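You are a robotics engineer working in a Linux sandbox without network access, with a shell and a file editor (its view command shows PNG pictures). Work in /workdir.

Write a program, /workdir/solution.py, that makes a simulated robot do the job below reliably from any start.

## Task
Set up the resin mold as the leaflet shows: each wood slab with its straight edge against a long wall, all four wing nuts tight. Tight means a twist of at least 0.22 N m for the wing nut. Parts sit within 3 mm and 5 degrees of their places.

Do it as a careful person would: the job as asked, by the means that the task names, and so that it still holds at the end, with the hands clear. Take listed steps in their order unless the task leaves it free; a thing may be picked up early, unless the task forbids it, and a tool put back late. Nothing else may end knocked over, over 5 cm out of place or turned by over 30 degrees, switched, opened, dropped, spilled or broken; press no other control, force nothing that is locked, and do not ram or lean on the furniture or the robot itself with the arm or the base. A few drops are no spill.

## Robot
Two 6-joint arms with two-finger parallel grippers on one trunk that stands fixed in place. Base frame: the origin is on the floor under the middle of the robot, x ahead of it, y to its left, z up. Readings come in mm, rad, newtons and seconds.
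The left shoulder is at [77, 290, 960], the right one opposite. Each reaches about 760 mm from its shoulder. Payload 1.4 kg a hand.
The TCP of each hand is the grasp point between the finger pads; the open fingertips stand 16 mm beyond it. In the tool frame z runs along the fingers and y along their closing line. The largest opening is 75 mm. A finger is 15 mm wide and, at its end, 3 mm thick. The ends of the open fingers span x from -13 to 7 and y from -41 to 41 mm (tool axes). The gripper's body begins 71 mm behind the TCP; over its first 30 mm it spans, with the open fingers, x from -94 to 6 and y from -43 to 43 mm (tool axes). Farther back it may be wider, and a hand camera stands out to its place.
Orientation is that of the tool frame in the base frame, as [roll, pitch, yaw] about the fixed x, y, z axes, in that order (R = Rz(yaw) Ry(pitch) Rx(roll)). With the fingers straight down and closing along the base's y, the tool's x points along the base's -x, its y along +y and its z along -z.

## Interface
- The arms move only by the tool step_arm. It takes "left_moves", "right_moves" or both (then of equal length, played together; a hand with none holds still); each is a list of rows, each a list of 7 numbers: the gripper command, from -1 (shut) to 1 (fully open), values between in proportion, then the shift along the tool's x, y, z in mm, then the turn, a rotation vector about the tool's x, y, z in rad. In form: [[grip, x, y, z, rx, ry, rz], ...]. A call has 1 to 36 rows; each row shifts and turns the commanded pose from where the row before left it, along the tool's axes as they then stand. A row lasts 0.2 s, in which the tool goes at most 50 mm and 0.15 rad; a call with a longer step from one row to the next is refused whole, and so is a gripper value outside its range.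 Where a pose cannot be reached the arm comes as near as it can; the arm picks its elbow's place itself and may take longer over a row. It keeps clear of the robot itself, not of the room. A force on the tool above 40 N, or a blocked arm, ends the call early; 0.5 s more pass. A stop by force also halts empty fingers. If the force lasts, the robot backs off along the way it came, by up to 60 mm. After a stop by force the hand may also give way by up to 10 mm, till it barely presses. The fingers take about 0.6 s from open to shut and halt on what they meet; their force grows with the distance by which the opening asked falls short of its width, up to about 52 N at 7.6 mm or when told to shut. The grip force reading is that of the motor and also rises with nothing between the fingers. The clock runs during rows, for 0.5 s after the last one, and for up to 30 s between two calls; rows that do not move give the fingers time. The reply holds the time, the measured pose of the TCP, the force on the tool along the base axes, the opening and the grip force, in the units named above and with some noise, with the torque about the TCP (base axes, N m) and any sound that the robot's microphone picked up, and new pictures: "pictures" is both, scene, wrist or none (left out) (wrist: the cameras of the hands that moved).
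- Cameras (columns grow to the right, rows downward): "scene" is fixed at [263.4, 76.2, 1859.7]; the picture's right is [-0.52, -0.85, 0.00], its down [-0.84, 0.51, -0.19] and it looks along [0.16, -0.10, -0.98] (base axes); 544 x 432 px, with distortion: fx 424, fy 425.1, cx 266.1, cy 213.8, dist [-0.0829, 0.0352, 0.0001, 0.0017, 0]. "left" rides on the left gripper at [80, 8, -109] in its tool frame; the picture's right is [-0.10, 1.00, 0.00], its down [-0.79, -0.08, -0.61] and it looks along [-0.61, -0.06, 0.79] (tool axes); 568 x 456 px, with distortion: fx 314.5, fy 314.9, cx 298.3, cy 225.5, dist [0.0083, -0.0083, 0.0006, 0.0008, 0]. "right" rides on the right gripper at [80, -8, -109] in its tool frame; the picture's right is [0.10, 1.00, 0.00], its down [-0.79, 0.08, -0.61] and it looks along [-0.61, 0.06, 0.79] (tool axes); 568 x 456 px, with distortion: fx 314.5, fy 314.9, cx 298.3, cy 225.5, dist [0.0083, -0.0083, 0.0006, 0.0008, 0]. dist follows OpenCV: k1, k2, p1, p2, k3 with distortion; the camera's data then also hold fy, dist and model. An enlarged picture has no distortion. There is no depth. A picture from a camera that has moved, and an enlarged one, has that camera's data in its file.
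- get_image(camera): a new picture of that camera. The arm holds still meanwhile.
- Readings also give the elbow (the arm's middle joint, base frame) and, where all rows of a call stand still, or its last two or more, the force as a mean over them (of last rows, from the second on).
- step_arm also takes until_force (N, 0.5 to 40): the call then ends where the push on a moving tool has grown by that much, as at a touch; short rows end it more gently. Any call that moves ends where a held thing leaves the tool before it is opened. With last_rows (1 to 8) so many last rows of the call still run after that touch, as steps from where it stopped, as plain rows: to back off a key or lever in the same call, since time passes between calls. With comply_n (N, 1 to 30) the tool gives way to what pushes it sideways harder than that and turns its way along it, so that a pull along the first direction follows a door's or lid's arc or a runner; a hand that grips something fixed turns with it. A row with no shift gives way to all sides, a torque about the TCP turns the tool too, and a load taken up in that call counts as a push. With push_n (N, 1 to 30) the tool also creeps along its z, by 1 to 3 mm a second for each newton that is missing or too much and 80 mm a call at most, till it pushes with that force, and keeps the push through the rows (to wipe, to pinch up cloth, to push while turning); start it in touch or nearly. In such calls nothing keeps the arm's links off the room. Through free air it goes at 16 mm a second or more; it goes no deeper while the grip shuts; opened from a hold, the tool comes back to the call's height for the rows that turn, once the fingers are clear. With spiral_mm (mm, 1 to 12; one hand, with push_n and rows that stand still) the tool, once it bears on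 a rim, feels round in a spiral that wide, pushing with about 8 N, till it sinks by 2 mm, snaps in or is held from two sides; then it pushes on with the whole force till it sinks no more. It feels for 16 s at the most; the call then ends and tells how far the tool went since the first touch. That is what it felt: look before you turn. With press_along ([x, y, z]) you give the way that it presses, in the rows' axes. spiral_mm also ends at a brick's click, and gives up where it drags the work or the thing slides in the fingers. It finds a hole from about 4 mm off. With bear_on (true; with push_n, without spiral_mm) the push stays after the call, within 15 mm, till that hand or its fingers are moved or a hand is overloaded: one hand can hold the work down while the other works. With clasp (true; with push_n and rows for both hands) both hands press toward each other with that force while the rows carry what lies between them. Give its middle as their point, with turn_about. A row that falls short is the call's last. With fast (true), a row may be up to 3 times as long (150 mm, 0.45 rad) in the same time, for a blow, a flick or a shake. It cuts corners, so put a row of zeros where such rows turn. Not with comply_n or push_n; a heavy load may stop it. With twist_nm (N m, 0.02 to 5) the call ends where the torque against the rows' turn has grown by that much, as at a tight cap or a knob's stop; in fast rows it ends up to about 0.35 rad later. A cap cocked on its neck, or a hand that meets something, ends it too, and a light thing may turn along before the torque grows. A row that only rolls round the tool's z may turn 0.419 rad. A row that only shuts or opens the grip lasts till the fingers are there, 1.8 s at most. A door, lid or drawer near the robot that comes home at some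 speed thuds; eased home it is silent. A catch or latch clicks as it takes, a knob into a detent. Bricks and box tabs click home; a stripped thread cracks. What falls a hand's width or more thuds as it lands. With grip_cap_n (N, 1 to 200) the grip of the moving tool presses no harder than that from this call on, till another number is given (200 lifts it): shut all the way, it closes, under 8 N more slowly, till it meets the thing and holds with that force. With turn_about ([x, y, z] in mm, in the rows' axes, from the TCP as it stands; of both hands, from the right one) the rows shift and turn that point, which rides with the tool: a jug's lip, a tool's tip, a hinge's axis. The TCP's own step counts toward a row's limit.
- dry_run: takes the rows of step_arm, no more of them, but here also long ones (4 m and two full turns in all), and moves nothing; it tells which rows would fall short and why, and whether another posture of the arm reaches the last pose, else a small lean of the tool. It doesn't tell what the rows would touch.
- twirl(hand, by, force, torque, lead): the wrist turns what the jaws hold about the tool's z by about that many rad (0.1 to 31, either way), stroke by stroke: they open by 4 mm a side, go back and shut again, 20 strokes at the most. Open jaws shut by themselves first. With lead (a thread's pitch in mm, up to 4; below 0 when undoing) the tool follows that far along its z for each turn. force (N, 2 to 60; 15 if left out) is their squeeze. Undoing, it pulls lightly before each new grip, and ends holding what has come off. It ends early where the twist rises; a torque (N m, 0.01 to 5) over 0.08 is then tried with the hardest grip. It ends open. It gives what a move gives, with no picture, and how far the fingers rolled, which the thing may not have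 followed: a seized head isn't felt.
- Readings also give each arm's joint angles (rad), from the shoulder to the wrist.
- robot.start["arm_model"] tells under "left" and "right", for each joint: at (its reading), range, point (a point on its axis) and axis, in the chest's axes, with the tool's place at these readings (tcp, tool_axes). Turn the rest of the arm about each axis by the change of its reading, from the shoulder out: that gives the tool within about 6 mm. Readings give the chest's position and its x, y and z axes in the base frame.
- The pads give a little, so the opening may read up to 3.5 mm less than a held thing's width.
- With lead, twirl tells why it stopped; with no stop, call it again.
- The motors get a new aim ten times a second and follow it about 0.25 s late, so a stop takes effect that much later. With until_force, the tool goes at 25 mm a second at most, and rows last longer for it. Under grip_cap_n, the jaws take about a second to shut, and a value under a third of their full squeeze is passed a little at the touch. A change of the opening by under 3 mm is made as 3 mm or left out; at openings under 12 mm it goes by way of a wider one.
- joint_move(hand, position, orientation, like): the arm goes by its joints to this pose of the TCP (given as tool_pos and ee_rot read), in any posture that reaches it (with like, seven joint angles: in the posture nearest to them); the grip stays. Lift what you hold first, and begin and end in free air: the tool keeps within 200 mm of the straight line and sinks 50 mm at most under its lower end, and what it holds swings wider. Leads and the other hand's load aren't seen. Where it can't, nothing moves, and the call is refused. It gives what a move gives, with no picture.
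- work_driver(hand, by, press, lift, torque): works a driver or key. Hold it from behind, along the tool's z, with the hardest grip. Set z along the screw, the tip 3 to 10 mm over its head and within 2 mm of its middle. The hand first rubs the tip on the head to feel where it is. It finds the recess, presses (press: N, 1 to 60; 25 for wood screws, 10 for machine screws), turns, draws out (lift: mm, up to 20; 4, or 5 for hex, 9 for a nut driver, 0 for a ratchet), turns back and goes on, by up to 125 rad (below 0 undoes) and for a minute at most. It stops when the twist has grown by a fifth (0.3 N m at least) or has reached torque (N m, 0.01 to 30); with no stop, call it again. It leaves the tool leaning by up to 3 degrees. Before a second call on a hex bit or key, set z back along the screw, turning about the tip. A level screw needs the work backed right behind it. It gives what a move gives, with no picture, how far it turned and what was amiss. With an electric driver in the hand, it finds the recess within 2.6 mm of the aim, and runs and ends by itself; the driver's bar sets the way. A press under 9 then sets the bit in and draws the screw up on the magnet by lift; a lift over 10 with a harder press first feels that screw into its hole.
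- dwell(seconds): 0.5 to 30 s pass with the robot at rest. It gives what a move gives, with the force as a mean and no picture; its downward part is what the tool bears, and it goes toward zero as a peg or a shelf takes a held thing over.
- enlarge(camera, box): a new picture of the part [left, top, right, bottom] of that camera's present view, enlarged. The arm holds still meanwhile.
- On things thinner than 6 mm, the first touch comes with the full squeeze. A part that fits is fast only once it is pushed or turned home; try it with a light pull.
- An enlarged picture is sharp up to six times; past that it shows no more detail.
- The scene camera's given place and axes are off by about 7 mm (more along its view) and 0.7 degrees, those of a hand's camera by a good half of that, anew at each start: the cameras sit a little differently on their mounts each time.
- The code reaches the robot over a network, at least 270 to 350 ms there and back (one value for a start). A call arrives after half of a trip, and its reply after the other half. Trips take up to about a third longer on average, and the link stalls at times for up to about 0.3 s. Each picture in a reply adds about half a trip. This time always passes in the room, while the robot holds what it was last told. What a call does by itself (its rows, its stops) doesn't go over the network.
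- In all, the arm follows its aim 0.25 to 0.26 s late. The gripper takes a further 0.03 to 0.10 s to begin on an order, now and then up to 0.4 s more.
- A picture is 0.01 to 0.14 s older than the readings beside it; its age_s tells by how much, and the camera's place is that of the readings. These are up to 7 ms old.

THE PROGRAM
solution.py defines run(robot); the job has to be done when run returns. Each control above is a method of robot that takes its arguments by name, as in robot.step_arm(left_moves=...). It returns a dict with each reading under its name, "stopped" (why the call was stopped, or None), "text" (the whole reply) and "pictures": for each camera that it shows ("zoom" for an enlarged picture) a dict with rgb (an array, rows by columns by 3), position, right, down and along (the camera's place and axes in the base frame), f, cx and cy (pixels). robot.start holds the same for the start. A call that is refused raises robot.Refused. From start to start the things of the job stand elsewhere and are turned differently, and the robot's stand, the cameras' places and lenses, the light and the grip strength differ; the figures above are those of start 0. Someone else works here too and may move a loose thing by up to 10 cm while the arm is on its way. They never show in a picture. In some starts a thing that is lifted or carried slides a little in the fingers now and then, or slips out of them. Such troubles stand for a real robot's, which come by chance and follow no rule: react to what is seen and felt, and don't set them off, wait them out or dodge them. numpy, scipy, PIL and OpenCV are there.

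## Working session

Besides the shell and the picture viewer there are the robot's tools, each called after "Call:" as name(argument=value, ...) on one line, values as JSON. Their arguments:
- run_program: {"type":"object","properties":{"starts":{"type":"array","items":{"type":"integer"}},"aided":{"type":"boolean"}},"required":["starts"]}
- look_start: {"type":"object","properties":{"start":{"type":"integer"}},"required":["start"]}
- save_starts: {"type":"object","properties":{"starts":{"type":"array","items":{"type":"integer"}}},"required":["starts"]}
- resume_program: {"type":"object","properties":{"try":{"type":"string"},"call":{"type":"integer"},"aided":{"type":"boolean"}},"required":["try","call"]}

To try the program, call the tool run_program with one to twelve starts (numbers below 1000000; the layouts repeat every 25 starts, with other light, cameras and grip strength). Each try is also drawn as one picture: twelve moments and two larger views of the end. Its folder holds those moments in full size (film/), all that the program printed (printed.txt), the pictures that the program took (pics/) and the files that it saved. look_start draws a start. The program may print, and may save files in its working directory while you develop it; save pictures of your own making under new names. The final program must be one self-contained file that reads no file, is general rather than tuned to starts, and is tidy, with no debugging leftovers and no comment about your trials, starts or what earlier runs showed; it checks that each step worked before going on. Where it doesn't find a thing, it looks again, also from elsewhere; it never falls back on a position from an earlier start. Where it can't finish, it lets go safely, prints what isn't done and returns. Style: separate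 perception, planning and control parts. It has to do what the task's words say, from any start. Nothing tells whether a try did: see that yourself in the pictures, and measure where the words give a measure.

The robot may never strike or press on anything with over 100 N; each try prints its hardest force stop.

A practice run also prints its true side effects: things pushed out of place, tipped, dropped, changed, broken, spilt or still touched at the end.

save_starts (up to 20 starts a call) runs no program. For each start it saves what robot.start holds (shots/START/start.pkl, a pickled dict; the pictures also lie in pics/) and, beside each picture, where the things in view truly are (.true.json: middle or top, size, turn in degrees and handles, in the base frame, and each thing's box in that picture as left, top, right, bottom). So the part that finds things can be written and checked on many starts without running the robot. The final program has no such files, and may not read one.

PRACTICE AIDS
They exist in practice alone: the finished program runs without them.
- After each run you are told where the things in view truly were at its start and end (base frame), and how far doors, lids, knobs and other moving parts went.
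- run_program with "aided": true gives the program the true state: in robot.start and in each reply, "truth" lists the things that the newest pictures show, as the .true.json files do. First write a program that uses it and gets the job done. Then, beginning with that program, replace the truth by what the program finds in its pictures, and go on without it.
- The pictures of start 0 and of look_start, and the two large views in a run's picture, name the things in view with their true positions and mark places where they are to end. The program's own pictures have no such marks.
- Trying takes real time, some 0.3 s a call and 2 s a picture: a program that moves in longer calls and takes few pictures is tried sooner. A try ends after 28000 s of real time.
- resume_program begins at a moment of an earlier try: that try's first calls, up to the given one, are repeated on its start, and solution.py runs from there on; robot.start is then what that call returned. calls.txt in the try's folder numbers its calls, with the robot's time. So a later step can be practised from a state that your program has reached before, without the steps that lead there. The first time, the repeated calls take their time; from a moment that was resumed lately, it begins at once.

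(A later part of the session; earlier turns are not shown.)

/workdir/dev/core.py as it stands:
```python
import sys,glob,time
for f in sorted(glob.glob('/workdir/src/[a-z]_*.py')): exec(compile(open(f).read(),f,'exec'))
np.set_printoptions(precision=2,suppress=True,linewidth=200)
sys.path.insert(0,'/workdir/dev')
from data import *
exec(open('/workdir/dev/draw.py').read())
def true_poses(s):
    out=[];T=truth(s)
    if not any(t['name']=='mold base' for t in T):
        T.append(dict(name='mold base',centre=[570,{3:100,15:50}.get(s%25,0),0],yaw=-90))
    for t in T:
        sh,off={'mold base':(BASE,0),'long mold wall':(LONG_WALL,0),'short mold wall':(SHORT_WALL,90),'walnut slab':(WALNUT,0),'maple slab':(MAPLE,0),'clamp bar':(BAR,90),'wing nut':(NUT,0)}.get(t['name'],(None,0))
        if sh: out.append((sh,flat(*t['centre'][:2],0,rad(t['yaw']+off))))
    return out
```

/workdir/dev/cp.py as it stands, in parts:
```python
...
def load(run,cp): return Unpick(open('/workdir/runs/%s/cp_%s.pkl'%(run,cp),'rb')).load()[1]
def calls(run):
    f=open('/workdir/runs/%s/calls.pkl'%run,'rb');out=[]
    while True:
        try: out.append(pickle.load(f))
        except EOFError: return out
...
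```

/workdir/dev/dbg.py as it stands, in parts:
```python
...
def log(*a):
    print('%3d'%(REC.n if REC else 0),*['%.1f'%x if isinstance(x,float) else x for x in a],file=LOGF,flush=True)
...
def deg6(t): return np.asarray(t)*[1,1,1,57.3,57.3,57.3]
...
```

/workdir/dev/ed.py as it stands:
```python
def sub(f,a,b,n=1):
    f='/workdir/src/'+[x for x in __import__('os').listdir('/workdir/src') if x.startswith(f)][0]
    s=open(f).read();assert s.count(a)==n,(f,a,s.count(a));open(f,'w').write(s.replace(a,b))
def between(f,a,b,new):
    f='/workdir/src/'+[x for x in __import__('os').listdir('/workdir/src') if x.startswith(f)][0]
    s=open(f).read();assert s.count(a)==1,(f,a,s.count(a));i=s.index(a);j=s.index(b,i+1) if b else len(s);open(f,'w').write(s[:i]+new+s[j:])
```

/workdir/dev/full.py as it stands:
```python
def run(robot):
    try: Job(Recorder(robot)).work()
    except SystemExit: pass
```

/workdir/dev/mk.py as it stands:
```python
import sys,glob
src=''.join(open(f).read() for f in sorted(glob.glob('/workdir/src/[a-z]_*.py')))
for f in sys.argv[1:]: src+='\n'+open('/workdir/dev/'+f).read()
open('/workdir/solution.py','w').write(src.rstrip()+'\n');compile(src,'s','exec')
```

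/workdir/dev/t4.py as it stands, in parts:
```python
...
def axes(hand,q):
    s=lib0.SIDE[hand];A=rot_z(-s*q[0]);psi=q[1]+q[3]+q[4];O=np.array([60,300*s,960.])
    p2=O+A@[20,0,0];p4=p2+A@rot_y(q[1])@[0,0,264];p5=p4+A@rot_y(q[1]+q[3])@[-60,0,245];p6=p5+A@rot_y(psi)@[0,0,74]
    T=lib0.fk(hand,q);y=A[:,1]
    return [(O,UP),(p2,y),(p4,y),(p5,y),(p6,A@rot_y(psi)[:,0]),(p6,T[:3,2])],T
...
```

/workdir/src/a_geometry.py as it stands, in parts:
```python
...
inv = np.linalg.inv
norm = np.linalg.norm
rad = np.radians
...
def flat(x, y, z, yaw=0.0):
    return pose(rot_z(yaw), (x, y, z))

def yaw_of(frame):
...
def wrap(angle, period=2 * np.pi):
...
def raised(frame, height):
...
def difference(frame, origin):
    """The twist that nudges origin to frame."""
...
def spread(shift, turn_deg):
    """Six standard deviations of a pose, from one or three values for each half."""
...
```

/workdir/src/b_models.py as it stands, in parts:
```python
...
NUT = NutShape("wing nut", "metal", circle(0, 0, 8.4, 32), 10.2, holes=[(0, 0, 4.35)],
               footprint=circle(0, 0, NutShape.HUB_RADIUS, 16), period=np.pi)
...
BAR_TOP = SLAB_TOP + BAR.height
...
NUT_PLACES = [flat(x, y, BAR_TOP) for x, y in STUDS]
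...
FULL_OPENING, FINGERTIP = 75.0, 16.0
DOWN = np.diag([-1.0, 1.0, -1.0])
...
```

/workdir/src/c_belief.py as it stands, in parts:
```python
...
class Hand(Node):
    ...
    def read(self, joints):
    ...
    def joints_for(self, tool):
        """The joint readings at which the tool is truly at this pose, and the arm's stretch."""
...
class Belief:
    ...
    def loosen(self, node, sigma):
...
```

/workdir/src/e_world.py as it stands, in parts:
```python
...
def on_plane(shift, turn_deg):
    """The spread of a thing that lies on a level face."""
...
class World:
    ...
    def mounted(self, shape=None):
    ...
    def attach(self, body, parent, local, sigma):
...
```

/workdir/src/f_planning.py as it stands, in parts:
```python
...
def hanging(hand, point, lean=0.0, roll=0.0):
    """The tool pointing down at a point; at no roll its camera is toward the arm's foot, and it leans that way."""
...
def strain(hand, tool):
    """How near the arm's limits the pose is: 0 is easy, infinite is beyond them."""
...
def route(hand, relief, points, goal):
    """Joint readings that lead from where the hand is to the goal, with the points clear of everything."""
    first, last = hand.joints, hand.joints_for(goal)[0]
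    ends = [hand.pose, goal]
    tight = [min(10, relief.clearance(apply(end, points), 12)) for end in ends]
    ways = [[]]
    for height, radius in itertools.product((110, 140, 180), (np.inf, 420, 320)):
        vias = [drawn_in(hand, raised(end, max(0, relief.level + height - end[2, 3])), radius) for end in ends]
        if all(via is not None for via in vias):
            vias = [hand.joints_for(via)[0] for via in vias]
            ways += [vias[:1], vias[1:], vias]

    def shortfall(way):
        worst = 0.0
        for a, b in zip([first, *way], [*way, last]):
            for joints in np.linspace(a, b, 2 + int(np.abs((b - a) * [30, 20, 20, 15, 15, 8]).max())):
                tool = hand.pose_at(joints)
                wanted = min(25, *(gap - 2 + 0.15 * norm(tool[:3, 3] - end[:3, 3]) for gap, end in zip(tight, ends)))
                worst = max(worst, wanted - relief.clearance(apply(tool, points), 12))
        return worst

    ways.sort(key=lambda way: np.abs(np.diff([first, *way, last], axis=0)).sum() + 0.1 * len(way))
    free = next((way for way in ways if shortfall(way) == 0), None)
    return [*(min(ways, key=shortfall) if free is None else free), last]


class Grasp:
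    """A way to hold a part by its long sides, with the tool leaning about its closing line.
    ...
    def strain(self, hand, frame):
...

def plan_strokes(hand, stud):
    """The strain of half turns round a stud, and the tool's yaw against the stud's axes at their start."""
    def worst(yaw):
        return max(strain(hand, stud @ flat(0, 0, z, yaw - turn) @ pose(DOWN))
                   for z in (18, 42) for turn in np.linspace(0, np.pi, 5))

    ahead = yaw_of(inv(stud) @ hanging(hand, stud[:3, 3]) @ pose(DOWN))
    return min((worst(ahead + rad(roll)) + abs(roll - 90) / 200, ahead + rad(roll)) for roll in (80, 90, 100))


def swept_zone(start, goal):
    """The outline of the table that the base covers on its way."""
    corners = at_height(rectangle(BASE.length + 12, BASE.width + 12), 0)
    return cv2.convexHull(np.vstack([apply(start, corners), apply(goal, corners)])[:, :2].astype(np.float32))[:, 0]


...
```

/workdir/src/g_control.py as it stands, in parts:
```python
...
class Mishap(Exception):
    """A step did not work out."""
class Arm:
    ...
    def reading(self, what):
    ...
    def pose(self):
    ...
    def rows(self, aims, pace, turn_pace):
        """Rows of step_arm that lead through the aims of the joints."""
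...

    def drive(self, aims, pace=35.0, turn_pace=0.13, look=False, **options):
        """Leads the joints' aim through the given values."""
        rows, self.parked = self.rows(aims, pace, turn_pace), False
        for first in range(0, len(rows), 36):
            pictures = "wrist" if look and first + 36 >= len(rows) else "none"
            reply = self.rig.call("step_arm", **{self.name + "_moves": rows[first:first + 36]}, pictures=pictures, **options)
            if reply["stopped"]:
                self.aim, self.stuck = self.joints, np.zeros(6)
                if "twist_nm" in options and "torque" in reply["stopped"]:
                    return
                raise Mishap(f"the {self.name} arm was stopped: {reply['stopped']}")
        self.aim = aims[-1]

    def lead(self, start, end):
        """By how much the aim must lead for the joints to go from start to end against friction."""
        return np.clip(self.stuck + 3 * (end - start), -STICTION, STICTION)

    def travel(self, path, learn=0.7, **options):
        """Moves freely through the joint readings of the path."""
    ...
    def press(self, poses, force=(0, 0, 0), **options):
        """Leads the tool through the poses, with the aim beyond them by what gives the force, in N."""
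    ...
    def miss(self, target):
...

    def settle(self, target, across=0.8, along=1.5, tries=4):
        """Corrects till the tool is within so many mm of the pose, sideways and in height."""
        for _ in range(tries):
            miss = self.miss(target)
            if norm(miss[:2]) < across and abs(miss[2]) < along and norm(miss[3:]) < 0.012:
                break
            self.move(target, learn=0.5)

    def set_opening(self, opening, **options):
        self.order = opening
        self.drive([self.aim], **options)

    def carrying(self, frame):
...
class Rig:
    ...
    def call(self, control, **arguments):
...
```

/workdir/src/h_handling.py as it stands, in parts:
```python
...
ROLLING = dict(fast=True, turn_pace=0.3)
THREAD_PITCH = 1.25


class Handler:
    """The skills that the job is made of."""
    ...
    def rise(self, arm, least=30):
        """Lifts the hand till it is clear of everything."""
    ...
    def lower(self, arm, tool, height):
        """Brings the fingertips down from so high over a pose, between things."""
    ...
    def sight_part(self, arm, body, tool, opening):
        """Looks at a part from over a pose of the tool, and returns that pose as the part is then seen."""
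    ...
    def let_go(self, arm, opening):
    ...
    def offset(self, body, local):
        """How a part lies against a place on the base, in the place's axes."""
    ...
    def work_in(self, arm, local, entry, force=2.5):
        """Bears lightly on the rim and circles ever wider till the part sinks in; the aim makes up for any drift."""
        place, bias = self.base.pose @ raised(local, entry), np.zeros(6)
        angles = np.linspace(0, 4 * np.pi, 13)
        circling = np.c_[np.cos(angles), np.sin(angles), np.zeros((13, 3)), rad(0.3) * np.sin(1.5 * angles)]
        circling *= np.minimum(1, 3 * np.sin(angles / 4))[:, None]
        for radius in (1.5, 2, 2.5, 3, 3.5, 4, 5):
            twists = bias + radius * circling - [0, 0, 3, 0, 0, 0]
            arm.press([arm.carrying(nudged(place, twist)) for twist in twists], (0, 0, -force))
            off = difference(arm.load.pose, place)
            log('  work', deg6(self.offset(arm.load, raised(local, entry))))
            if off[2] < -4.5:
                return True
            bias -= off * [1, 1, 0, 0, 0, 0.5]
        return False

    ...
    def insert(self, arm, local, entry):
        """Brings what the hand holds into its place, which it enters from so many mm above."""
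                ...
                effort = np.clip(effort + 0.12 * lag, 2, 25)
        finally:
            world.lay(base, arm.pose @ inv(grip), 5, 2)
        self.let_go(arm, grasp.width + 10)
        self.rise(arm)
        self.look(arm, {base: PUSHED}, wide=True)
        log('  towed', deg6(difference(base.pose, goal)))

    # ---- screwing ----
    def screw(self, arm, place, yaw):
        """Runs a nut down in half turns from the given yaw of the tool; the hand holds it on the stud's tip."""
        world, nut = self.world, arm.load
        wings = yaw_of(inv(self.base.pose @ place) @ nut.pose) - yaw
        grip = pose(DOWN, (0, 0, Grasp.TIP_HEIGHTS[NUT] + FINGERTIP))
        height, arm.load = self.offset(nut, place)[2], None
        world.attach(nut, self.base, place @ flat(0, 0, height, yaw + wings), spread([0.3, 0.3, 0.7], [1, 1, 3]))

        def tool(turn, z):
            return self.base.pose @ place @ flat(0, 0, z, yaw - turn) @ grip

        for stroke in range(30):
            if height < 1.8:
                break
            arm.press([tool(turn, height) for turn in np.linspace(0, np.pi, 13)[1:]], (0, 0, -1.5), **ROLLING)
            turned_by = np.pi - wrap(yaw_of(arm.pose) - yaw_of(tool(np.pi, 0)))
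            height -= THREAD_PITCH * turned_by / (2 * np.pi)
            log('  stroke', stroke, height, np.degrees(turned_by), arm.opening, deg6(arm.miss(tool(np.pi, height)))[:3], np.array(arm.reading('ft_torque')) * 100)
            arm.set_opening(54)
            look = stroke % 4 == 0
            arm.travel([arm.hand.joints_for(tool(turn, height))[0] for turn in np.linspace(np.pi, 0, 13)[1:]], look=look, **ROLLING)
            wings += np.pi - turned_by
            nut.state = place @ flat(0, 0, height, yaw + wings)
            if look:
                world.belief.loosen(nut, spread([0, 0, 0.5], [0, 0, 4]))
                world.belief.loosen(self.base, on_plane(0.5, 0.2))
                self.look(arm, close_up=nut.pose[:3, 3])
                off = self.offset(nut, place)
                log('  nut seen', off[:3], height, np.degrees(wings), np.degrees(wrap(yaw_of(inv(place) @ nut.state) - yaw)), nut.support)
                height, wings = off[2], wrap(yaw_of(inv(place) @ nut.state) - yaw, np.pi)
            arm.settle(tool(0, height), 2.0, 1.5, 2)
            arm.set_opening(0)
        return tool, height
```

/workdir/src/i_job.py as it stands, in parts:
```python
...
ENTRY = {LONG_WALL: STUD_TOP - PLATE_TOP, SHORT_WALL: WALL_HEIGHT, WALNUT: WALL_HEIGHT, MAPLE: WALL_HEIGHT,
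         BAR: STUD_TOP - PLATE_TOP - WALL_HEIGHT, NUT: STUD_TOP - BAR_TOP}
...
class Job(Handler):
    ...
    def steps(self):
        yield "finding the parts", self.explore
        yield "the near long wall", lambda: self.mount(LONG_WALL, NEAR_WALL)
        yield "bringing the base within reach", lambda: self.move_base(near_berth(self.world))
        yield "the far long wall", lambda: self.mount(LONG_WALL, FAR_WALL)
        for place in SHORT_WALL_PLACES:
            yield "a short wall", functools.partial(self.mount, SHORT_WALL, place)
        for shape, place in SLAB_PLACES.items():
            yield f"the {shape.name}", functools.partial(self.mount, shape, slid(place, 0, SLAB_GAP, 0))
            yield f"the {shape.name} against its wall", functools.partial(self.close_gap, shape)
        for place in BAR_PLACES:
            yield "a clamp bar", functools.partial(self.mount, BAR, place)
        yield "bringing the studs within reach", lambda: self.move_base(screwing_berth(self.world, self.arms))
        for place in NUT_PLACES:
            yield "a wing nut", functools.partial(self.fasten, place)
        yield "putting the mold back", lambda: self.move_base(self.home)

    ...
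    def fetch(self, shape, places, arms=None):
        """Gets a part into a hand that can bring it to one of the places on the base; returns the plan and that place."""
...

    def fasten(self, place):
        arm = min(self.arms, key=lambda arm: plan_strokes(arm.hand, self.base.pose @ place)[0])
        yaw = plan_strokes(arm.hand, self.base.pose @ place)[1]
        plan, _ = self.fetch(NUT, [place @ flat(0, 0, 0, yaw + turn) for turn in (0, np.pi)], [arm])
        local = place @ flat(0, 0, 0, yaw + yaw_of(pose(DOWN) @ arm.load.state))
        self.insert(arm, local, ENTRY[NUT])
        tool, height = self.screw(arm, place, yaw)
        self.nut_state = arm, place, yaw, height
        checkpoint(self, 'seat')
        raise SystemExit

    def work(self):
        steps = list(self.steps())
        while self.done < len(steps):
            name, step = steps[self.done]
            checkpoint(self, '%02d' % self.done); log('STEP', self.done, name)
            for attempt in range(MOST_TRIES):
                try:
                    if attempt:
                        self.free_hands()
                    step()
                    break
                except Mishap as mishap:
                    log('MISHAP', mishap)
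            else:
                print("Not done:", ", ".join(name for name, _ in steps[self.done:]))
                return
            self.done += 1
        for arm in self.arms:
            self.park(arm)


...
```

```bash
cd /workdir && cat > /tmp/a.py <<'EOF'
exec(open('/workdir/dev/cp.py').read())
for r in sorted(glob.glob('runs/01[0-4]*')):
    try: c=calls(r[5:])
    except Exception as e: continue
    for i,(n,k,d) in enumerate(c):
        if d.get('stopped'):
            h='left' if 'left_moves' in k else 'right'
            print(r,i,d['stopped'][:150])
            for j in range(i-1,min(i+3,len(c))):
                n,k,d=c[j]
                if h+'_tool_pos' in d: print('   ',n,np.array(k.get(h+'_moves',[[0]*7])).sum(0)[1:],{a:b for a,b in k.items() if 'moves' not in a},d[h+'_tool_pos'],d[h+'_ee_rot'],d[h+'_ft_torque'][2])
EOF
python /tmp/a.py
```

```text
runs/010_start1 26 stopped in row 5 (left hand): the held thing left the tool; the commanded pose is now the measured one
    step_arm [ -9.9   1.9 -49.4  -0.   -0.   -0. ] {'pictures': 'wrist'} [520.3, 356.1, 792.6] [-3.131, 0.091, -3.083] 0.02
    step_arm [ -97.3 -160.4  -18.5    0.3    0.     1.6] {'pictures': 'wrist'} [521.8, 325.3, 852.4] [-3.123, 0.093, 2.922] -0.02
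runs/013_start6 65 stopped in row 3 (right hand): the torque grew by the amount asked; the commanded pose is now the measured one
    step_arm [ 0.  0.  0. -0.  0. -0.] {'pictures': 'none'} [370.7, -14.1, 813.1] [3.117, -0.038, -0.651] -0.01
    step_arm [ 2.7  0.5  9.6 -0.  -0.   3.2] {'pictures': 'none', 'twist_nm': 0.15, 'fast': True} [371.2, -15.7, 813.3] [3.122, -0.047, -0.986] -0.15
```

```bash
cd /workdir && python - <<'EOF'
exec(open('/workdir/dev/ed.py').read())
between('g_','    def drive(','    def lead(','''    def drive(self, aims, pace=35.0, turn_pace=0.13, look=False, opening=None, **options):
        """Leads the joints' aim through the given values, once the fingers are at the opening if one is given."""
        if opening is not None:
            self.order, aims = opening, [self.aim, *aims]
        rows, self.parked = self.rows(aims, pace, turn_pace), False
        for first in range(0, len(rows), 36):
            pictures = "wrist" if look and first + 36 >= len(rows) else "none"
            reply = self.rig.call("step_arm", **{self.name + "_moves": rows[first:first + 36]}, pictures=pictures, **options)
            if reply["stopped"]:
                self.aim, self.stuck = self.joints, np.zeros(6)
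                if "twist_nm" in options and "torque" in reply["stopped"]:
                    return
                raise Mishap(f"the {self.name} arm was stopped: {reply['stopped']}")
        self.aim = aims[-1]

''')
sub('g_','''    def set_opening(self, opening, **options):
        self.order = opening
        self.drive([self.aim], **options)
''','''    def set_opening(self, opening):
        self.drive([], opening=opening)

    @property
    def twist(self):
        """The torque against a clockwise turn of the hanging tool, in N m."""
        return self.reading("ft_torque")[2]
''')
sub('h_','''THREAD_PITCH = 1.25
''','''THREAD_PITCH = 1.25
TIGHT = 0.6  # N m as read: well over the twist that is asked for, with the wrist's friction on top
ROUND_WINGS = 54.0  # the opening at which the fingers pass the wings
''')
sub('h_','''            if off[2] < -4.5:''','''            if off[2] < (-3.5 if arm.load.shape is NUT else -5):''')
between('h_','    # ---- screwing ----',None,'''    # ---- screwing ----
    def round_hub(self, nut, yaw):
        """The tool's pose round the hub of a nut that is on its stud, at a yaw in the base's axes."""
        x, y, z = nut.state[:3, 3]
        return self.base.pose @ flat(x, y, max(z, BAR_TOP) + Grasp.TIP_HEIGHTS[NUT] + FINGERTIP, yaw) @ pose(DOWN)

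    def tool_yaw(self, arm, middle):
        return middle + wrap(yaw_of(inv(self.base.pose) @ arm.pose @ pose(DOWN)) - middle)

    def along_wings(self, nut, middle):
        """The yaw at which a stroke round the middle one starts, with the fingers along the wings."""
        return middle + 0.3 + wrap(yaw_of(nut.state) - middle - 0.3, np.pi)

    def stroke(self, arm, nut, middle):
        """Grips the hub and turns it to a quarter turn past the middle yaw; tells whether the nut came tight."""
        first, last, bearing = self.tool_yaw(arm, middle), middle - np.pi / 2, (0, 0, -1.5)
        speed = ROLLING if nut.state[2, 3] > BAR_TOP + 1.2 else dict(turn_pace=0.14)
        yaws = np.linspace(first, last, 2 + int(abs(first - last) / 0.27))
        arm.press([self.round_hub(nut, yaw) for yaw in yaws[1:]], bearing, opening=0, twist_nm=0.3, **speed)
        if not 10 < arm.opening < 24:
            raise Mishap("the fingers are not on the nut's hub")
        yaw = self.tool_yaw(arm, middle)
        while yaw > last + 0.1 and arm.twist < TIGHT:
            yaw = max(last, yaw - 0.18)
            arm.press([self.round_hub(nut, yaw)], bearing, turn_pace=0.1)
            log('    twist', np.degrees(yaw - self.tool_yaw(arm, middle)), arm.twist * 100)
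        turn = self.tool_yaw(arm, middle) - first
        nut.state = nut.state @ flat(0, 0, THREAD_PITCH * turn / (2 * np.pi), turn)
        log('  stroke', nut.state[2, 3] - BAR_TOP, np.degrees(turn), arm.opening, deg6(arm.miss(self.round_hub(nut, yaw)))[:3], arm.twist * 100)
        return arm.twist >= TIGHT

    def screw(self, arm, nut, middle):
        """Runs the nut between the fingers down its stud in half turns, till it is tight."""
        for count in range(30):
            if self.stroke(arm, nut, middle):
                return
            look, yaws = count % 4 == 0, np.linspace(self.tool_yaw(arm, middle), self.along_wings(nut, middle), 10)
            arm.travel([arm.hand.joints_for(self.round_hub(nut, yaw))[0] for yaw in yaws[1:]], opening=ROUND_WINGS,
                       look=look, fast=True, turn_pace=0.42)
            if look:
                self.watch_nut(arm, nut)
            arm.settle(self.round_hub(nut, self.along_wings(nut, middle)), 2.0, 1.5, 2, turn=0.1)
        raise Mishap("the nut does not come tight")

    def watch_nut(self, arm, nut):
        """Sees how far down its stud a nut is."""
        self.world.belief.loosen(nut, spread([0, 0, 0.5], [0, 0, 5]))
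        self.world.belief.loosen(self.base, on_plane(0.5, 0.2))
        before = nut.state
        self.look(arm, close_up=nut.pose[:3, 3])
        log('  nut seen', nut.state[2, 3] - BAR_TOP, deg6(difference(nut.state, before)), nut.seen, nut.support)
''')
sub('g_','''    def settle(self, target, across=0.8, along=1.5, tries=4):''','''    def settle(self, target, across=0.8, along=1.5, tries=4, turn=0.012):''')
sub('g_','norm(miss[3:]) < 0.012:','norm(miss[3:]) < turn:')
between('f_','def plan_strokes','def swept_zone','''def plan_strokes(hand, stud):
    """The strain of half turns round a stud, and the tool's yaw against the stud's axes in their middle."""
    def worst(yaw):
        return max(strain(hand, stud @ flat(0, 0, z, yaw + turn) @ pose(DOWN))
                   for z in (18, 42) for turn in np.linspace(-np.pi / 2, np.pi / 2 + 0.2, 5))

    ahead = yaw_of(inv(stud) @ hanging(hand, stud[:3, 3]) @ pose(DOWN))
    return min((worst(ahead + rad(roll)) + abs(roll + 5) / 200, ahead + rad(roll)) for roll in (-15, -5, 5))


''')
between('i_','    def fasten(','    def work(','''    def fasten(self, place):
        """Puts a nut on the stud unless one is there, and turns it till it is tight."""
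        stud = self.base.pose @ place
        arm = min(self.arms, key=lambda arm: plan_strokes(arm.hand, stud)[0])
        middle = plan_strokes(arm.hand, stud)[1]
        nut = next((nut for nut in self.world.mounted(NUT) if norm(self.offset(nut, place)[:2]) < 20), None)
        if nut is None:
            nut = self.start_nut(arm, place, middle + np.pi / 2)
        else:
            self.sight_part(arm, nut, self.round_hub(nut, self.along_wings(nut, middle)), ROUND_WINGS)
            self.lower(arm, self.round_hub(nut, self.along_wings(nut, middle)), NUT.top)
        self.screw(arm, nut, middle)
        self.let_go(arm, ROUND_WINGS)
        self.rise(arm)
        self.watch_nut(arm, nut)
        if self.offset(nut, place)[2] > 2.5:
            raise Mishap("the nut is not down on its bar")

    def start_nut(self, arm, place, yaw):
        """Brings a nut onto the stud's tip, with the tool at this yaw, and keeps hold of it."""
        nut = self.fetch(NUT, [place @ flat(0, 0, 0, yaw + turn) for turn in (0, np.pi)], [arm])[0].body
        local = place @ flat(0, 0, 0, yaw + yaw_of(pose(DOWN) @ nut.state))
        self.insert(arm, local, ENTRY[NUT])
        self.world.attach(nut, self.base, raised(local, self.offset(nut, local)[2]), spread([0.2, 0.2, 0.7], [0.3, 0.3, 3]))
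        arm.load = None
        return nut

''')
sub('i_','''        yield "putting the mold back"''','''        for place in NUT_PLACES:
            yield "trying a wing nut again", functools.partial(self.fasten, place)
        yield "putting the mold back"''')
sub('f_','itertools.product((110, 140, 180), (np.inf, 420, 320))','itertools.product((80, 100, 120, 145, 180), (np.inf, 420, 320))')
EOF
grep -n "set_opening" src/*.py; python dev/mk.py dbg.py full.py; free -m
```

```text
src/g_control.py:120:    def set_opening(self, opening):
src/h_handling.py:129:        arm.set_opening(0)
src/h_handling.py:150:        arm.set_opening(opening)
src/h_handling.py:301:        arm.set_opening(0)
               total        used        free      shared  buff/cache   available
Mem:            3984         364        3585          13         259        3620
Swap:              0           0           0
```

Call:
run_program(starts=[2,8,10,3])

```text
start 2: the program ran to its end; ended at 1481 s after 664 calls; force stops 0; side effects: none; picture: runs/017_start2/film.png
truly, at the start (base frame, mm): long mold wall middle [520.0, 285.0, 753.0], turned -4.0 degrees; short mold wall middle [395.0, 167.0, 753.0], turned -141.0 degrees; walnut slab middle [559.0, -103.0, 749.0], turned 2.0 degrees; clamp bar middle [591.0, 407.0, 749.0], turned 99.0 degrees; long mold wall middle [540.0, 344.0, 753.0], turned -4.0 degrees; short mold wall middle [412.0, 1.0, 753.0], turned 3.0 degrees; maple slab middle [489.0, -178.0, 749.0], turned 3.0 degrees; clamp bar middle [671.0, 533.0, 749.0], turned 51.0 degrees; wing nut middle [443.0, -273.0, 750.0], turned 85.0 degrees; wing nut middle [549.0, -246.0, 750.0], turned 160.0 degrees; wing nut middle [511.0, -355.0, 750.0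], turned -36.0 degrees; wing nut middle [570.0, -330.0, 750.0], turned 92.0 degrees; mold base middle [570.0, 100.0, 772.0], turned -90.0 degrees
truly, at the end (base frame, mm): long mold wall middle [472.0, 114.0, 768.0], turned -94.0 degrees; short mold wall middle [562.0, 224.0, 768.0], turned -94.0 degrees; walnut slab middle [508.0, 110.0, 764.0], turned -94.0 degrees; clamp bar middle [550.0, 48.0, 782.0], turned 86.0 degrees; long mold wall middle [635.0, 102.0, 768.0], turned 86.0 degrees; short mold wall middle [545.0, -8.0, 768.0], turned -94.0 degrees; maple slab middle [600.0, 105.0, 764.0], turned 86.0 degrees; clamp bar middle [558.0, 169.0, 782.0], turned 86.0 degrees; wing nut middle [477.0, 174.0, 801.0], turned 50.0 degrees; wing nut middle [469.0, 54.0, 801.0], turned -147.0 degrees; wing nut middle [639.0, 163.0, 801.0], turned 35.0 degrees; wing nut middle [630.0, 43.0, 801.0], turned 9.0 degrees

start 8: the program ran to its end; ended at 1110 s after 451 calls; force stops 0; side effects: none; picture: runs/017_start8/film.png
truly, at the start (base frame, mm): long mold wall middle [492.0, 198.0, 753.0], turned -1.0 degrees; short mold wall middle [434.0, -3.0, 753.0], turned 179.0 degrees; walnut slab middle [542.0, -198.0, 749.0], turned 1.0 degrees; clamp bar middle [549.0, 318.0, 749.0], turned -91.0 degrees; long mold wall middle [564.0, 262.0, 753.0], turned -5.0 degrees; short mold wall middle [394.0, -123.0, 753.0], turned -2.0 degrees; maple slab middle [575.0, -292.0, 749.0], turned 8.0 degrees; clamp bar middle [544.0, 446.0, 749.0], turned 18.0 degrees; wing nut middle [530.0, -460.0, 750.0], turned 112.0 degrees; wing nut middle [633.0, -379.0, 750.0], turned 16.0 degrees; wing nut middle [600.0, -444.0, 750.0], turned 93.0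 degrees; wing nut middle [766.0, -436.0, 750.0], turned -67.0 degrees
truly, at the end (base frame, mm): long mold wall middle [522.0, -293.0, 768.0], turned 91.0 degrees; short mold wall middle [442.0, -410.0, 768.0], turned 91.0 degrees; walnut slab middle [395.0, -296.0, 764.0], turned -89.0 degrees; clamp bar middle [439.0, -233.0, 782.0], turned -89.0 degrees; long mold wall middle [359.0, -295.0, 768.0], turned -89.0 degrees; short mold wall middle [440.0, -178.0, 768.0], turned -89.0 degrees; maple slab middle [488.0, -292.0, 764.0], turned 91.0 degrees; clamp bar middle [441.0, -355.0, 782.0], turned 91.0 degrees; wing nut middle [358.0, -236.0, 801.0], turned -110.0 degrees; wing nut middle [361.0, -356.0, 801.0], turned 40.0 degrees; wing nut middle [520.0, -232.0, 801.0], turned 62.0 degrees; wing nut middle [766.0, -436.0, 750.0], turned -67.0 degrees; mold base middle [441.0, -294.0, 772.0], turned -89.0 degrees; carton leaflet middle [1061.0, -200.0, 873.0], turned 90.0 degrees; mold leaflet middle [804.0, 0.0, 873.0], turned -91.0 degrees
Not done: a wing nut, trying a wing nut again, trying a wing nut again, trying a wing nut again, trying a wing nut again, putting the mold back

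start 10: the program ran to its end; ended at 1357 s after 608 calls; force stops 0; side effects: none; picture: runs/017_start10/film.png
truly, at the start (base frame, mm): long mold wall middle [607.0, 182.0, 753.0], turned 4.0 degrees; short mold wall middle [413.0, 159.0, 753.0], turned -32.0 degrees; walnut slab middle [535.0, -201.0, 749.0], turned -2.0 degrees; clamp bar middle [488.0, 310.0, 749.0], turned -89.0 degrees; long mold wall middle [617.0, 244.0, 753.0], turned 4.0 degrees; short mold wall middle [388.0, -37.0, 753.0], turned -12.0 degrees; maple slab middle [514.0, -285.0, 749.0], turned -172.0 degrees; clamp bar middle [633.0, 399.0, 749.0], turned 12.0 degrees; wing nut middle [419.0, -360.0, 750.0], turned 110.0 degrees; wing nut middle [511.0, -370.0, 750.0], turned 45.0 degrees; wing nut middle [460.0, -391.0, 750.0], turned -84.0 degrees; wing nut middle [688.0, -369.0, 750.0], turned 64.0 degrees; mold base middle [570.0, 0.0, 772.0], turned -90.0 degrees
truly, at the end (base frame, mm): long mold wall middle [644.0, 1.0, 768.0], turned 88.0 degrees; short mold wall middle [566.0, 120.0, 768.0], turned -92.0 degrees; walnut slab middle [516.0, 5.0, 764.0], turned -92.0 degrees; clamp bar middle [565.0, 65.0, 782.0], turned -92.0 degrees; long mold wall middle [481.0, 7.0, 768.0], turned -92.0 degrees; short mold wall middle [557.0, -112.0, 768.0], turned -92.0 degrees; maple slab middle [610.0, 4.0, 764.0], turned 88.0 degrees; clamp bar middle [561.0, -56.0, 782.0], turned 88.0 degrees; wing nut middle [484.0, 68.0, 801.0], turned -128.0 degrees; wing nut middle [479.0, -52.0, 801.0], turned 32.0 degrees; wing nut middle [641.0, -59.0, 801.0], turned -147.0 degrees; wing nut middle [646.0, 61.0, 801.0], turned 41.0 degrees

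start 3: the program ran to its end; ended at 1284 s after 531 calls; force stops 0; side effects: none; picture: runs/017_start3/film.png
truly, at the start (base frame, mm): long mold wall middle [510.0, 288.0, 753.0], turned -3.0 degrees; short mold wall middle [390.0, 180.0, 753.0], turned 156.0 degrees; walnut slab middle [572.0, -106.0, 749.0], turned 1.0 degrees; clamp bar middle [495.0, 410.0, 749.0], turned -78.0 degrees; long mold wall middle [592.0, 339.0, 753.0], turned -178.0 degrees; short mold wall middle [393.0, -35.0, 753.0], turned 24.0 degrees; maple slab middle [478.0, -180.0, 749.0], turned 3.0 degrees; clamp bar middle [623.0, 556.0, 749.0], turned -70.0 degrees; wing nut middle [378.0, -272.0, 750.0], turned -79.0 degrees; wing nut middle [485.0, -332.0, 750.0], turned 52.0 degrees; wing nut middle [615.0, -331.0, 750.0], turned 86.0 degrees; wing nut middle [699.0, -241.0, 750.0], turned -97.0 degrees
truly, at the end (base frame, mm): long mold wall middle [476.0, 113.0, 768.0], turned -94.0 degrees; short mold wall middle [566.0, 223.0, 768.0], turned 86.0 degrees; walnut slab middle [512.0, 109.0, 764.0], turned -94.0 degrees; clamp bar middle [563.0, 168.0, 782.0], turned -94.0 degrees; long mold wall middle [639.0, 101.0, 768.0], turned 86.0 degrees; short mold wall middle [548.0, -9.0, 768.0], turned -95.0 degrees; maple slab middle [604.0, 104.0, 764.0], turned 85.0 degrees; clamp bar middle [553.0, 47.0, 782.0], turned -94.0 degrees; wing nut middle [482.0, 174.0, 801.0], turned -132.0 degrees; wing nut middle [472.0, 54.0, 801.0], turned 26.0 degrees; wing nut middle [643.0, 161.0, 801.0], turned 55.0 degrees; wing nut middle [634.0, 42.0, 801.0], turned -143.0 degrees
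```

```bash
cd /workdir; cat > dev/sum.sh <<'EOF'
#!/bin/bash
# sum.sh RUN...: the unusual lines of the logs
for r in "$@"; do echo "== $r"; grep -E "MISHAP|MISSING|text:|raked|survey|towed|Trace|ALERT" /workdir/runs/$r/log.txt | cut -c1-130
awk '/ work /{w++} / home /{h++} / line /{l++} / plan /{p++} / stroke /{s++} END{print "work",w,"home",h,"line",l,"plans",p,"strokes",s}' /workdir/runs/$r/log.txt; done
EOF
chmod +x dev/sum.sh; dev/sum.sh 017_start{2,8,10,3}; grep -v " look " runs/017_start2/log.txt | grep -v checkpoint | awk '/STEP 16/{f=1} f' | cut -c1-110 | head -100
```

```text
== 017_start2
  8 survey lost []
 70   towed [ 3.5 -2.6  1.2 -0.   0.   0.6]
 77   MISSING ['clamp bar']
199   raked [ -81.6 -101.3   -0. ] 1.0
217 survey lost []
244   towed [ 3.2  2.4  0.   0.   0.  -0. ]
296    text: stopped in row 7 (left hand): the torque grew by the amount asked; the commanded pose is now the measured one
354    text: stopped in row 5 (left hand): the torque grew by the amount asked; the commanded pose is now the measured one
421 MISHAP the fingers are not on the nut's hub
440    text: stopped in row 13 (left hand): the torque grew by the amount asked; the commanded pose is now the measured one
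444    text: stopped in row 3 (left hand): the torque grew by the amount asked; the commanded pose is now the measured one
510    text: stopped in row 5 (left hand): the torque grew by the amount asked; the commanded pose is now the measured one
528    text: stopped in row 11 (left hand): the held thing left the tool; the commanded pose is now the measured one
528 MISHAP the left arm was stopped: stopped in row 11 (left hand): the held thing left the tool; the commanded pose is now the me
537 MISHAP the fingers are not on the nut's hub
546 MISHAP the fingers are not on the nut's hub
555 MISHAP the fingers are not on the nut's hub
563 MISHAP the fingers are not on the nut's hub
573    text: stopped in row 10 (left hand): the torque grew by the amount asked; the commanded pose is now the measured one
573 MISHAP the fingers are not on the nut's hub
581    text: stopped in row 4 (left hand): the torque grew by the amount asked; the commanded pose is now the measured one
597    text: stopped in row 3 (left hand): the torque grew by the amount asked; the commanded pose is now the measured one
609    text: stopped in row 3 (left hand): the torque grew by the amount asked; the commanded pose is now the measured one
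616 MISHAP the wing nut is not where it was
621 MISHAP the wing nut is not where it was
630    text: stopped in row 3 (left hand): the torque grew by the amount asked; the commanded pose is now the measured one
643    text: stopped in row 3 (left hand): the torque grew by the amount asked; the commanded pose is now the measured one
663   towed [-8.4  5.7 -0.2 -0.   0.  -3.8]
work 27 home 8 line 20 plans 20 strokes 50
== 017_start8
  7 survey lost []
 65   towed [ 0.2 -0.6  1.   0.  -0.  -0.8]
209   towed [-0.6  3.5  0.   0.  -0.   0.6]
254    text: stopped in row 8 (right hand): the torque grew by the amount asked; the commanded pose is now the measured one
313    text: stopped in row 6 (right hand): the torque grew by the amount asked; the commanded pose is now the measured one
373    text: stopped in row 8 (right hand): the torque grew by the amount asked; the commanded pose is now the measured one
381 MISHAP the wing nut is not where it was
389 survey lost []
391 MISHAP the wing nut is not where it was
399 survey lost []
401 MISHAP the wing nut is not where it was
409 survey lost []
411 MISHAP the wing nut is not where it was
419 survey lost []
421 MISHAP the wing nut is not where it was
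429 survey lost []
431 MISHAP the wing nut is not where it was
439 survey lost []
441 MISHAP the wing nut is not where it was
449 survey lost []
451 MISHAP the wing nut is not where it was
work 14 home 8 line 21 plans 25 strokes 39
== 017_start10
  8 survey lost []
 72   towed [-2.1  0.3  0.8 -0.   0.   1.5]
167    text: stopped in row 13 (right hand): the held thing left the tool; the commanded pose is now the measured one
167 MISHAP the right arm was stopped: stopped in row 13 (right hand): the held thing left the tool; the commanded pose is now the 
176 survey lost []
223   raked [-129.6  -28.    -0. ] 0.9
253   towed [ 3.  -0.5 -0.  -0.   0.  -0.6]
256 MISHAP the wing nut is not where it was
261   MISSING ['wing nut']
314    text: stopped in row 4 (left hand): the torque grew by the amount asked; the commanded pose is now the measured one
380    text: stopped in row 5 (left hand): the torque grew by the amount asked; the commanded pose is now the measured one
451    text: stopped in row 5 (left hand): the torque grew by the amount asked; the commanded pose is now the measured one
451 MISHAP the fingers are not on the nut's hub
460    text: stopped in row 4 (left hand): the torque grew by the amount asked; the commanded pose is now the measured one
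476 survey lost []
538    text: stopped in row 6 (left hand): the torque grew by the amount asked; the commanded pose is now the measured one
551    text: stopped in row 3 (left hand): the torque grew by the amount asked; the commanded pose is now the measured one
563    text: stopped in row 3 (left hand): the torque grew by the amount asked; the commanded pose is now the measured one
575    text: stopped in row 3 (left hand): the torque grew by the amount asked; the commanded pose is now the measured one
588    text: stopped in row 5 (left hand): the torque grew by the amount asked; the commanded pose is now the measured one
607   towed [-8.3  3.   0.8 -0.   0.  -2.5]
work 14 home 9 line 28 plans 22 strokes 56
== 017_start3
  7 survey lost []
 68   towed [ 2.7 -2.2  0.9  0.   0.  -0.4]
106   MISSING ['maple slab']
212   towed [ 2.7 -1.8  0.1 -0.   0.  -0.1]
266    text: stopped in row 5 (left hand): the torque grew by the amount asked; the commanded pose is now the measured one
329    text: stopped in row 4 (left hand): the torque grew by the amount asked; the commanded pose is now the measured one
393    text: stopped in row 8 (left hand): the torque grew by the amount asked; the commanded pose is now the measured one
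456    text: stopped in row 5 (left hand): the torque grew by the amount asked; the commanded pose is now the measured one
467    text: stopped in row 3 (left hand): the torque grew by the amount asked; the commanded pose is now the measured one
479    text: stopped in row 3 (left hand): the torque grew by the amount asked; the commanded pose is now the measured one
491    text: stopped in row 3 (left hand): the torque grew by the amount asked; the commanded pose is now the measured one
503    text: stopped in row 5 (left hand): the held thing left the tool; the commanded pose is now the measured one
503 MISHAP the left arm was stopped: stopped in row 5 (left hand): the held thing left the tool; the commanded pose is now the mea
513    text: stopped in row 4 (left hand): the torque grew by the amount asked; the commanded pose is now the measured one
530   towed [-10.8   9.2   1.3  -0.    0.   -4.1]
work 15 home 8 line 29 plans 19 strokes 56
454 STEP 16 a wing nut
454 plan wing nut right False 4.0 [ 568.  -335.6] [358. -90.]
461   lower [-2.4  0.7 -1.6 -0.   0.7  0.2]
462   shut 16.0 17.8
463   held [0.2 0.  0.2 0.  0.2 0.1]
466   down [-0.5 -0.6 -0.1 -0.2  0.1 -0. ]
469 plan wing nut left True 0.0 [357.6 -90.6] [526.8 237.2]
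474   lower [ 0.7  0.2  1.4 -0.3 -0.1  0.4]
475   shut 16.8 17.8
476   held [ 1.6  0.   0.6  0.2 -1.  -0.3]
478   line [ 1.  -2.9  5.8 -1.1 -0.5  0.2]
479   line [-2.1  1.9  0.4  0.2  0.3 -0.1]
480   line [-1.6  2.3 -0.4  0.4 -0.1 -0.1]
481   line [-0.8 -0.6 -0.2  0.1 -0.1 -0.1]
482   work [-1.  -0.5 -0.6 -0.2  0.3  0.3]
483   work [-0.3 -0.5 -0.4 -0.3  0.2 -0.2]
484   work [ 1.8  0.7 -5.3 -0.4 -0.3  0.1]
485   stroke 8.6 -180.2 16.9 [-13.1   6.2 -10.5] 3.0
487   nut seen 7.9 [-0.1 -0.1 -0.7  0.1 -0.1  1.7] 383.0 0.7
490   stroke 7.2 -182.3 16.8 [-12.4   5.9 -14. ] 2.0
494   stroke 6.6 -179.9 16.8 [-14.    5.7 -15.8] -1.0
498   stroke 6.0 -179.9 16.7 [-15.1   5.  -11.7] 6.0
501   stroke 5.4 -179.7 16.4 [-12.1   4.2 -12.6] 6.0
503   nut seen 3.8 [ 0.   0.1 -1.5  0.   0.   0.1] 316.1 0.5
506   stroke 3.2 -180.3 16.0 [-13.8   4.7 -11. ] 5.0
510    text: stopped in row 5 (left hand): the torque grew by the amount asked; the commanded pose is now the 
511     twist -0.2 5.0
512     twist -0.1 4.0
513     twist -0.3 3.0
514     twist -0.2 6.0
515     twist -0.4 10.0
516     twist -0.5 7.0
517     twist -0.4 10.0
518     twist 0.1 7.0
519     twist -0.2 8.0
520     twist -0.5 14.0
521     twist -1.3 16.0
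522     twist -1.4 19.0
523     twist -0.7 12.0
524     twist -1.5 17.0
524   stroke 2.6 -175.1 16.0 [ 2.4 -0.4  2.4] 17.0
528    text: stopped in row 11 (left hand): the held thing left the tool; the commanded pose is now the measur
528 MISHAP the left arm was stopped: stopped in row 11 (left hand): the held thing left the tool; the commande
536   lower [-0.2  0.3 -0.1 -0.   0.2 -0. ]
537 MISHAP the fingers are not on the nut's hub
545   lower [-1.1  0.   0.2 -0.  -0.1 -0. ]
546 MISHAP the fingers are not on the nut's hub
554   lower [-0.3  0.1  0.   0.   0.1  0.1]
555 MISHAP the fingers are not on the nut's hub
562   lower [-1.8 -0.5 -1.2 -0.   0.2 -0.2]
563 MISHAP the fingers are not on the nut's hub
572   lower [-0.9  0.  -0.7  0.3  0.6 -0.2]
573    text: stopped in row 10 (left hand): the torque grew by the amount asked; the commanded pose is now the
573 MISHAP the fingers are not on the nut's hub
580   lower [ 1.  -0.4 -1.3  0.1  0.1 -0.1]
581    text: stopped in row 4 (left hand): the torque grew by the amount asked; the commanded pose is now the 
582     twist -3.3 46.0
583     twist -2.1 26.0
584     twist -0.5 9.0
585     twist -1.3 15.0
586     twist -5.1 73.0
586   stroke 2.5 -68.5 15.8 [-3.9  1.7 -0.6] 73.0
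590   nut seen 1.6 [-0.2  0.1 -0.8 -0.   0.   5.2] 302.7 0.4
590 STEP 17 trying a wing nut again
596   lower [-0.9 -0.3 -1.4  0.2  0.4 -0.1]
597    text: stopped in row 3 (left hand): the torque grew by the amount asked; the commanded pose is now the 
598     twist -1.9 6.0
599     twist -8.1 101.0
599   stroke 1.2 -19.4 16.0 [ 2.3 -0.5 -0.1] 101.0
603   nut seen 1.5 [ 0.   0.   0.3 -0.   0.   3.8] 300.8 0.4
603 STEP 18 trying a wing nut again
608   lower [ 2.  -0.2  1.5 -0.1 -0.4 -0.1]
609    text: stopped in row 3 (left hand): the torque grew by the amount asked; the commanded pose is now the 
610     twist -5.5 73.0
610   stroke 1.2 -6.5 16.0 [1.3 1.  1.8] 73.0
614   nut seen 1.7 [ 0.   0.   0.4  0.  -0.   7.2] 304.8 0.5
614 STEP 19 trying a wing nut again
616 MISHAP the wing nut is not where it was
621 MISHAP the wing nut is not where it was
629   lower [ 1.8  0.4  0.9  0.3 -0.4 -0.1]
630    text: stopped in row 3 (left hand): the torque grew by the amount asked; the commanded pose is now the 
631     twist -3.6 64.0
631   stroke 1.7 -10.6 16.0 [0.1 2.8 2. ] 64.0
635   nut seen 1.8 [-0.   0.   0.1 -0.   0.   7.6] 298.9 0.5
635 STEP 20 trying a wing nut again
642   lower [ 0.4 -0.1 -3.   0.1  0.2 -0.1]
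643    text: stopped in row 3 (left hand): the torque grew by the amount asked; the commanded pose is now the 
644     twist -3.3 43.0
645     twist -6.7 89.0
645   stroke 1.4 -20.9 16.2 [-0.1  1.7 -4.5] 89.0
649   nut seen 1.5 [-0.  -0.   0.1  0.  -0.   2.8] 287.6 0.3
649 STEP 21 putting the mold back
654   lower [ 0.8 -0.6 -0.6 -0.1 -0.   0.1]
655   tow [ 128.4 -200.9] 9.0 [-0.2  0.1  0.3 -1.3]
656   tow [  94.  -146.5] 8.5 [-0.8  0.4  0.2  0.5]
657   tow [ 64.5 -99.4] 9.0 [-0.8 -0.2 -1.1  1.7]
658   tow [ 35.7 -52. ] 9.6 [-1.1 -0.5 -2.5  2.9]
659   tow [ 5.8 -3.6] 9.9 [-0.9 -0.3 -2.2  2.9]
660   tow [ 4.4 -4. ] 10.6 [-2.  -0.4 -2.1  2.8]
663   towed [-8.4  5.7 -0.2 -0.   0.  -3.8]
```

```bash
cd /workdir && for r in 2 3; do grep -E "STEP 1[3-6]|stroke|nut seen|twist|plan wing nut.*True" runs/017_start$r/log.txt | awk '{k[NR]=$0} END{for(i=1;i<=NR;i++) print k[i]}' | awk '/STEP 17/{exit} {print}' | cut -c1-80 | awk '/stroke/{n++; if(n%3) next} {print}' | head -52; done
```

```text
244 STEP 13 a wing nut
257 plan wing nut left True 0.0 [358.4 -89.1] [364.  362.4]
270   nut seen 7.9 [ 0.1  0.2 -0.4 -0.1  0.1  0.6] 386.4 0.9
274   stroke 6.6 -180.3 16.8 [-0.2  4.2  0.6] 3.0
280   nut seen 5.6 [ 0.  -0.   0.2  0.   0.   2.4] 389.1 0.9
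281   stroke 4.9 -180.1 16.7 [-0.2  2.7 -0.2] 2.0
287   stroke 3.1 -180.6 16.7 [-0.3  2.3 -0.4] 6.0
289   nut seen 2.7 [ 0.  -0.  -0.4  0.   0.   3. ] 319.1 0.9
294   stroke 0.8 -179.9 16.7 [-0.4  2.5  0.3] 10.0
297     twist -3.8 43.0
298     twist -4.9 64.0
302   nut seen 1.2 [-0.   0.   0.6  0.  -0.   4.7] 303.3 0.5
302 STEP 14 a wing nut
316 plan wing nut left True 0.0 [356.2 -18.9] [363.6 237.1]
329   nut seen 8.1 [-0.   0.   0.3 -0.1  0.   0. ] 387.1 0.9
330   stroke 7.5 -179.1 16.8 [ 0.2 -0.2  0.6] 4.0
336   stroke 5.7 -180.1 16.7 [ 0.6  1.7 -0.3] 6.0
338   nut seen 5.6 [-0.   0.  -0.1 -0.1  0.   2.4] 388.5 0.9
343   stroke 3.7 -180.2 16.7 [0.6 1.4 0.4] 3.0
347   nut seen 3.1 [ 0.   0.   0.  -0.   0.   3.6] 320.1 0.9
350   stroke 1.8 -183.2 16.7 [0.3 0.9 0.5] 4.0
355     twist -3.5 49.0
356     twist -4.7 67.0
360   nut seen 1.4 [ 0.   0.   0.4  0.  -0.   0.3] 301.3 0.5
360 STEP 15 a wing nut
374 plan wing nut left True 0.0 [358.9 -15.3] [525.2 355.2]
388   stroke 7.5 -180.3 16.8 [-6.1  1.4 -4.4] 9.0
390   nut seen 7.9 [ 0.  -0.1  0.3  0.1  0.   1. ] 386.9 0.6
400   stroke 6.0 -180.2 16.7 [-5.9  0.3 -2.5] 5.0
406   nut seen 5.3 [-0.  -0.1 -0.1  0.1 -0.   6.5] 388.9 0.6
413   stroke 4.0 -179.0 16.7 [1.7 1.9 3.3] 4.0
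433   nut seen 2.7 [ 0.   0.  -0.1  0.  -0.   5.8] 333.1 0.3
436   stroke 2.0 -185.8 16.5 [-4.6  1.2 -0.9] 6.0
445     twist -4.5 43.0
446     twist -4.3 45.0
447     twist -3.0 19.0
448     twist -1.9 2.0
449     twist -4.8 50.0
450     twist -6.8 73.0
454   nut seen 1.8 [ 0.  -0.   0.6  0.  -0.   3.3] 301.2 0.4
454 STEP 16 a wing nut
469 plan wing nut left True 0.0 [357.6 -90.6] [526.8 237.2]
485   stroke 8.6 -180.2 16.9 [-13.1   6.2 -10.5] 3.0
487   nut seen 7.9 [-0.1 -0.1 -0.7  0.1 -0.1  1.7] 383.0 0.7
498   stroke 6.0 -179.9 16.7 [-15.1   5.  -11.7] 6.0
503   nut seen 3.8 [ 0.   0.1 -1.5  0.   0.   0.1] 316.1 0.5
511     twist -0.2 5.0
512     twist -0.1 4.0
513     twist -0.3 3.0
514     twist -0.2 6.0
515     twist -0.4 10.0
516     twist -0.5 7.0
212 STEP 13 a wing nut
227 plan wing nut left True 0.0 [367.1 -90.3] [363.6 358.1]
241   nut seen 8.0 [ 0.   0.1  0.5 -0.1  0.1  0. ] 390.5 0.9
244   stroke 6.7 -180.2 16.8 [-0.2  2.2 -0.4] 5.0
250   nut seen 5.7 [0.  0.  0.2 0.  0.  3.4] 394.7 0.9
251   stroke 5.1 -179.6 16.8 [-0.3  1.9 -0. ] 7.0
257   stroke 3.2 -179.3 16.8 [0.1 1.4 0.7] 6.0
259   nut seen 3.4 [-0.  -0.   0.2  0.1 -0.   4.4] 322.3 0.9
264   stroke 1.5 -179.5 16.8 [-0.1  1.9  0.7] 11.0
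267     twist -4.4 45.0
268     twist -5.7 73.0
272   nut seen 1.2 [-0.1  0.  -0.1  0.  -0.   2.5] 304.2 0.5
272 STEP 14 a wing nut
287 plan wing nut left True 0.0 [364.3 -93.3] [363.1 238.1]
304   nut seen 8.3 [-0.   0.   0.7 -0.1  0.   2.7] 391.4 0.9
305   stroke 7.7 -178.9 16.8 [ 0.3  0.9 -0.3] 6.0
311   stroke 5.8 -180.9 16.8 [0.7 1.2 0.2] 5.0
313   nut seen 5.8 [ 0.   0.  -0.1 -0.1  0.   3.2] 392.8 0.9
318   stroke 3.9 -180.4 16.8 [ 0.5  0.9 -0.2] 2.0
322   nut seen 3.3 [0.  0.  0.1 0.1 0.  3.8] 321.4 0.8
325   stroke 2.1 -184.5 16.8 [0.7 0.7 0.4] 7.0
330     twist -3.3 57.0
331     twist -4.6 67.0
335   nut seen 1.7 [-0.   0.   0.4 -0.   0.   2.3] 306.9 0.5
335 STEP 15 a wing nut
349 plan wing nut left True 0.0 [410.6 -66.3] [524.3 357.3]
365   stroke 6.3 -180.5 16.8 [-0.2  2.3  0.7] 4.0
367   nut seen 7.7 [-0.   0.   1.4 -0.   0.   0.9] 392.5 0.9
373   stroke 5.9 -180.4 16.8 [ 0.3  1.2 -0.5] 3.0
377   nut seen 5.3 [ 0.  -0.   0.  -0.  -0.   3.2] 321.0 0.9
380   stroke 4.0 -183.1 16.8 [0.4 0.2 0.4] 4.0
386   nut seen 2.9 [ 0.  -0.   0.1 -0.   0.   3.2] 321.7 0.9
387   stroke 2.3 -179.9 16.8 [-0.2  2.9  0.1] 8.0
394     twist -3.6 47.0
395     twist -5.1 65.0
395   stroke 0.8 -51.5 15.7 [-1.1  1.1  1.6] 65.0
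399   nut seen 1.3 [ 0.2  0.1  0.5  0.  -0.   1.7] 301.1 0.5
399 STEP 16 a wing nut
413 plan wing nut left True 0.0 [433.  -43.3] [523.7 237.3]
427   nut seen 8.0 [-0.   0.1  0.3 -0.  -0.  -1.3] 389.1 0.9
433   stroke 6.7 -180.2 16.8 [ 0.3  2.6 -0.1] 6.0
439   nut seen 5.3 [ 0.   0.  -0.1  0.   0.   3.3] 393.0 0.8
440   stroke 4.7 -180.1 16.8 [0.9 1.2 0.7] 3.0
446   stroke 2.8 -180.5 16.8 [1.1 1.  1.3] 4.0
448   nut seen 3.2 [-0.   0.   0.4  0.  -0.   3.7] 323.3 0.9
454   stroke 1.3 -180.4 16.8 [ 0.7  1.1 -0.4] 8.0
457     twist -4.0 66.0
461   nut seen 1.5 [-0.1  0.   0.3 -0.   0.   5.7] 306.3 0.5
468     twist -3.3 42.0
469     twist -7.3 95.0
473   nut seen 1.3 [-0.   0.   0.   0.   0.  -0.7] 305.1 0.5
480     twist -1.8 30.0
```

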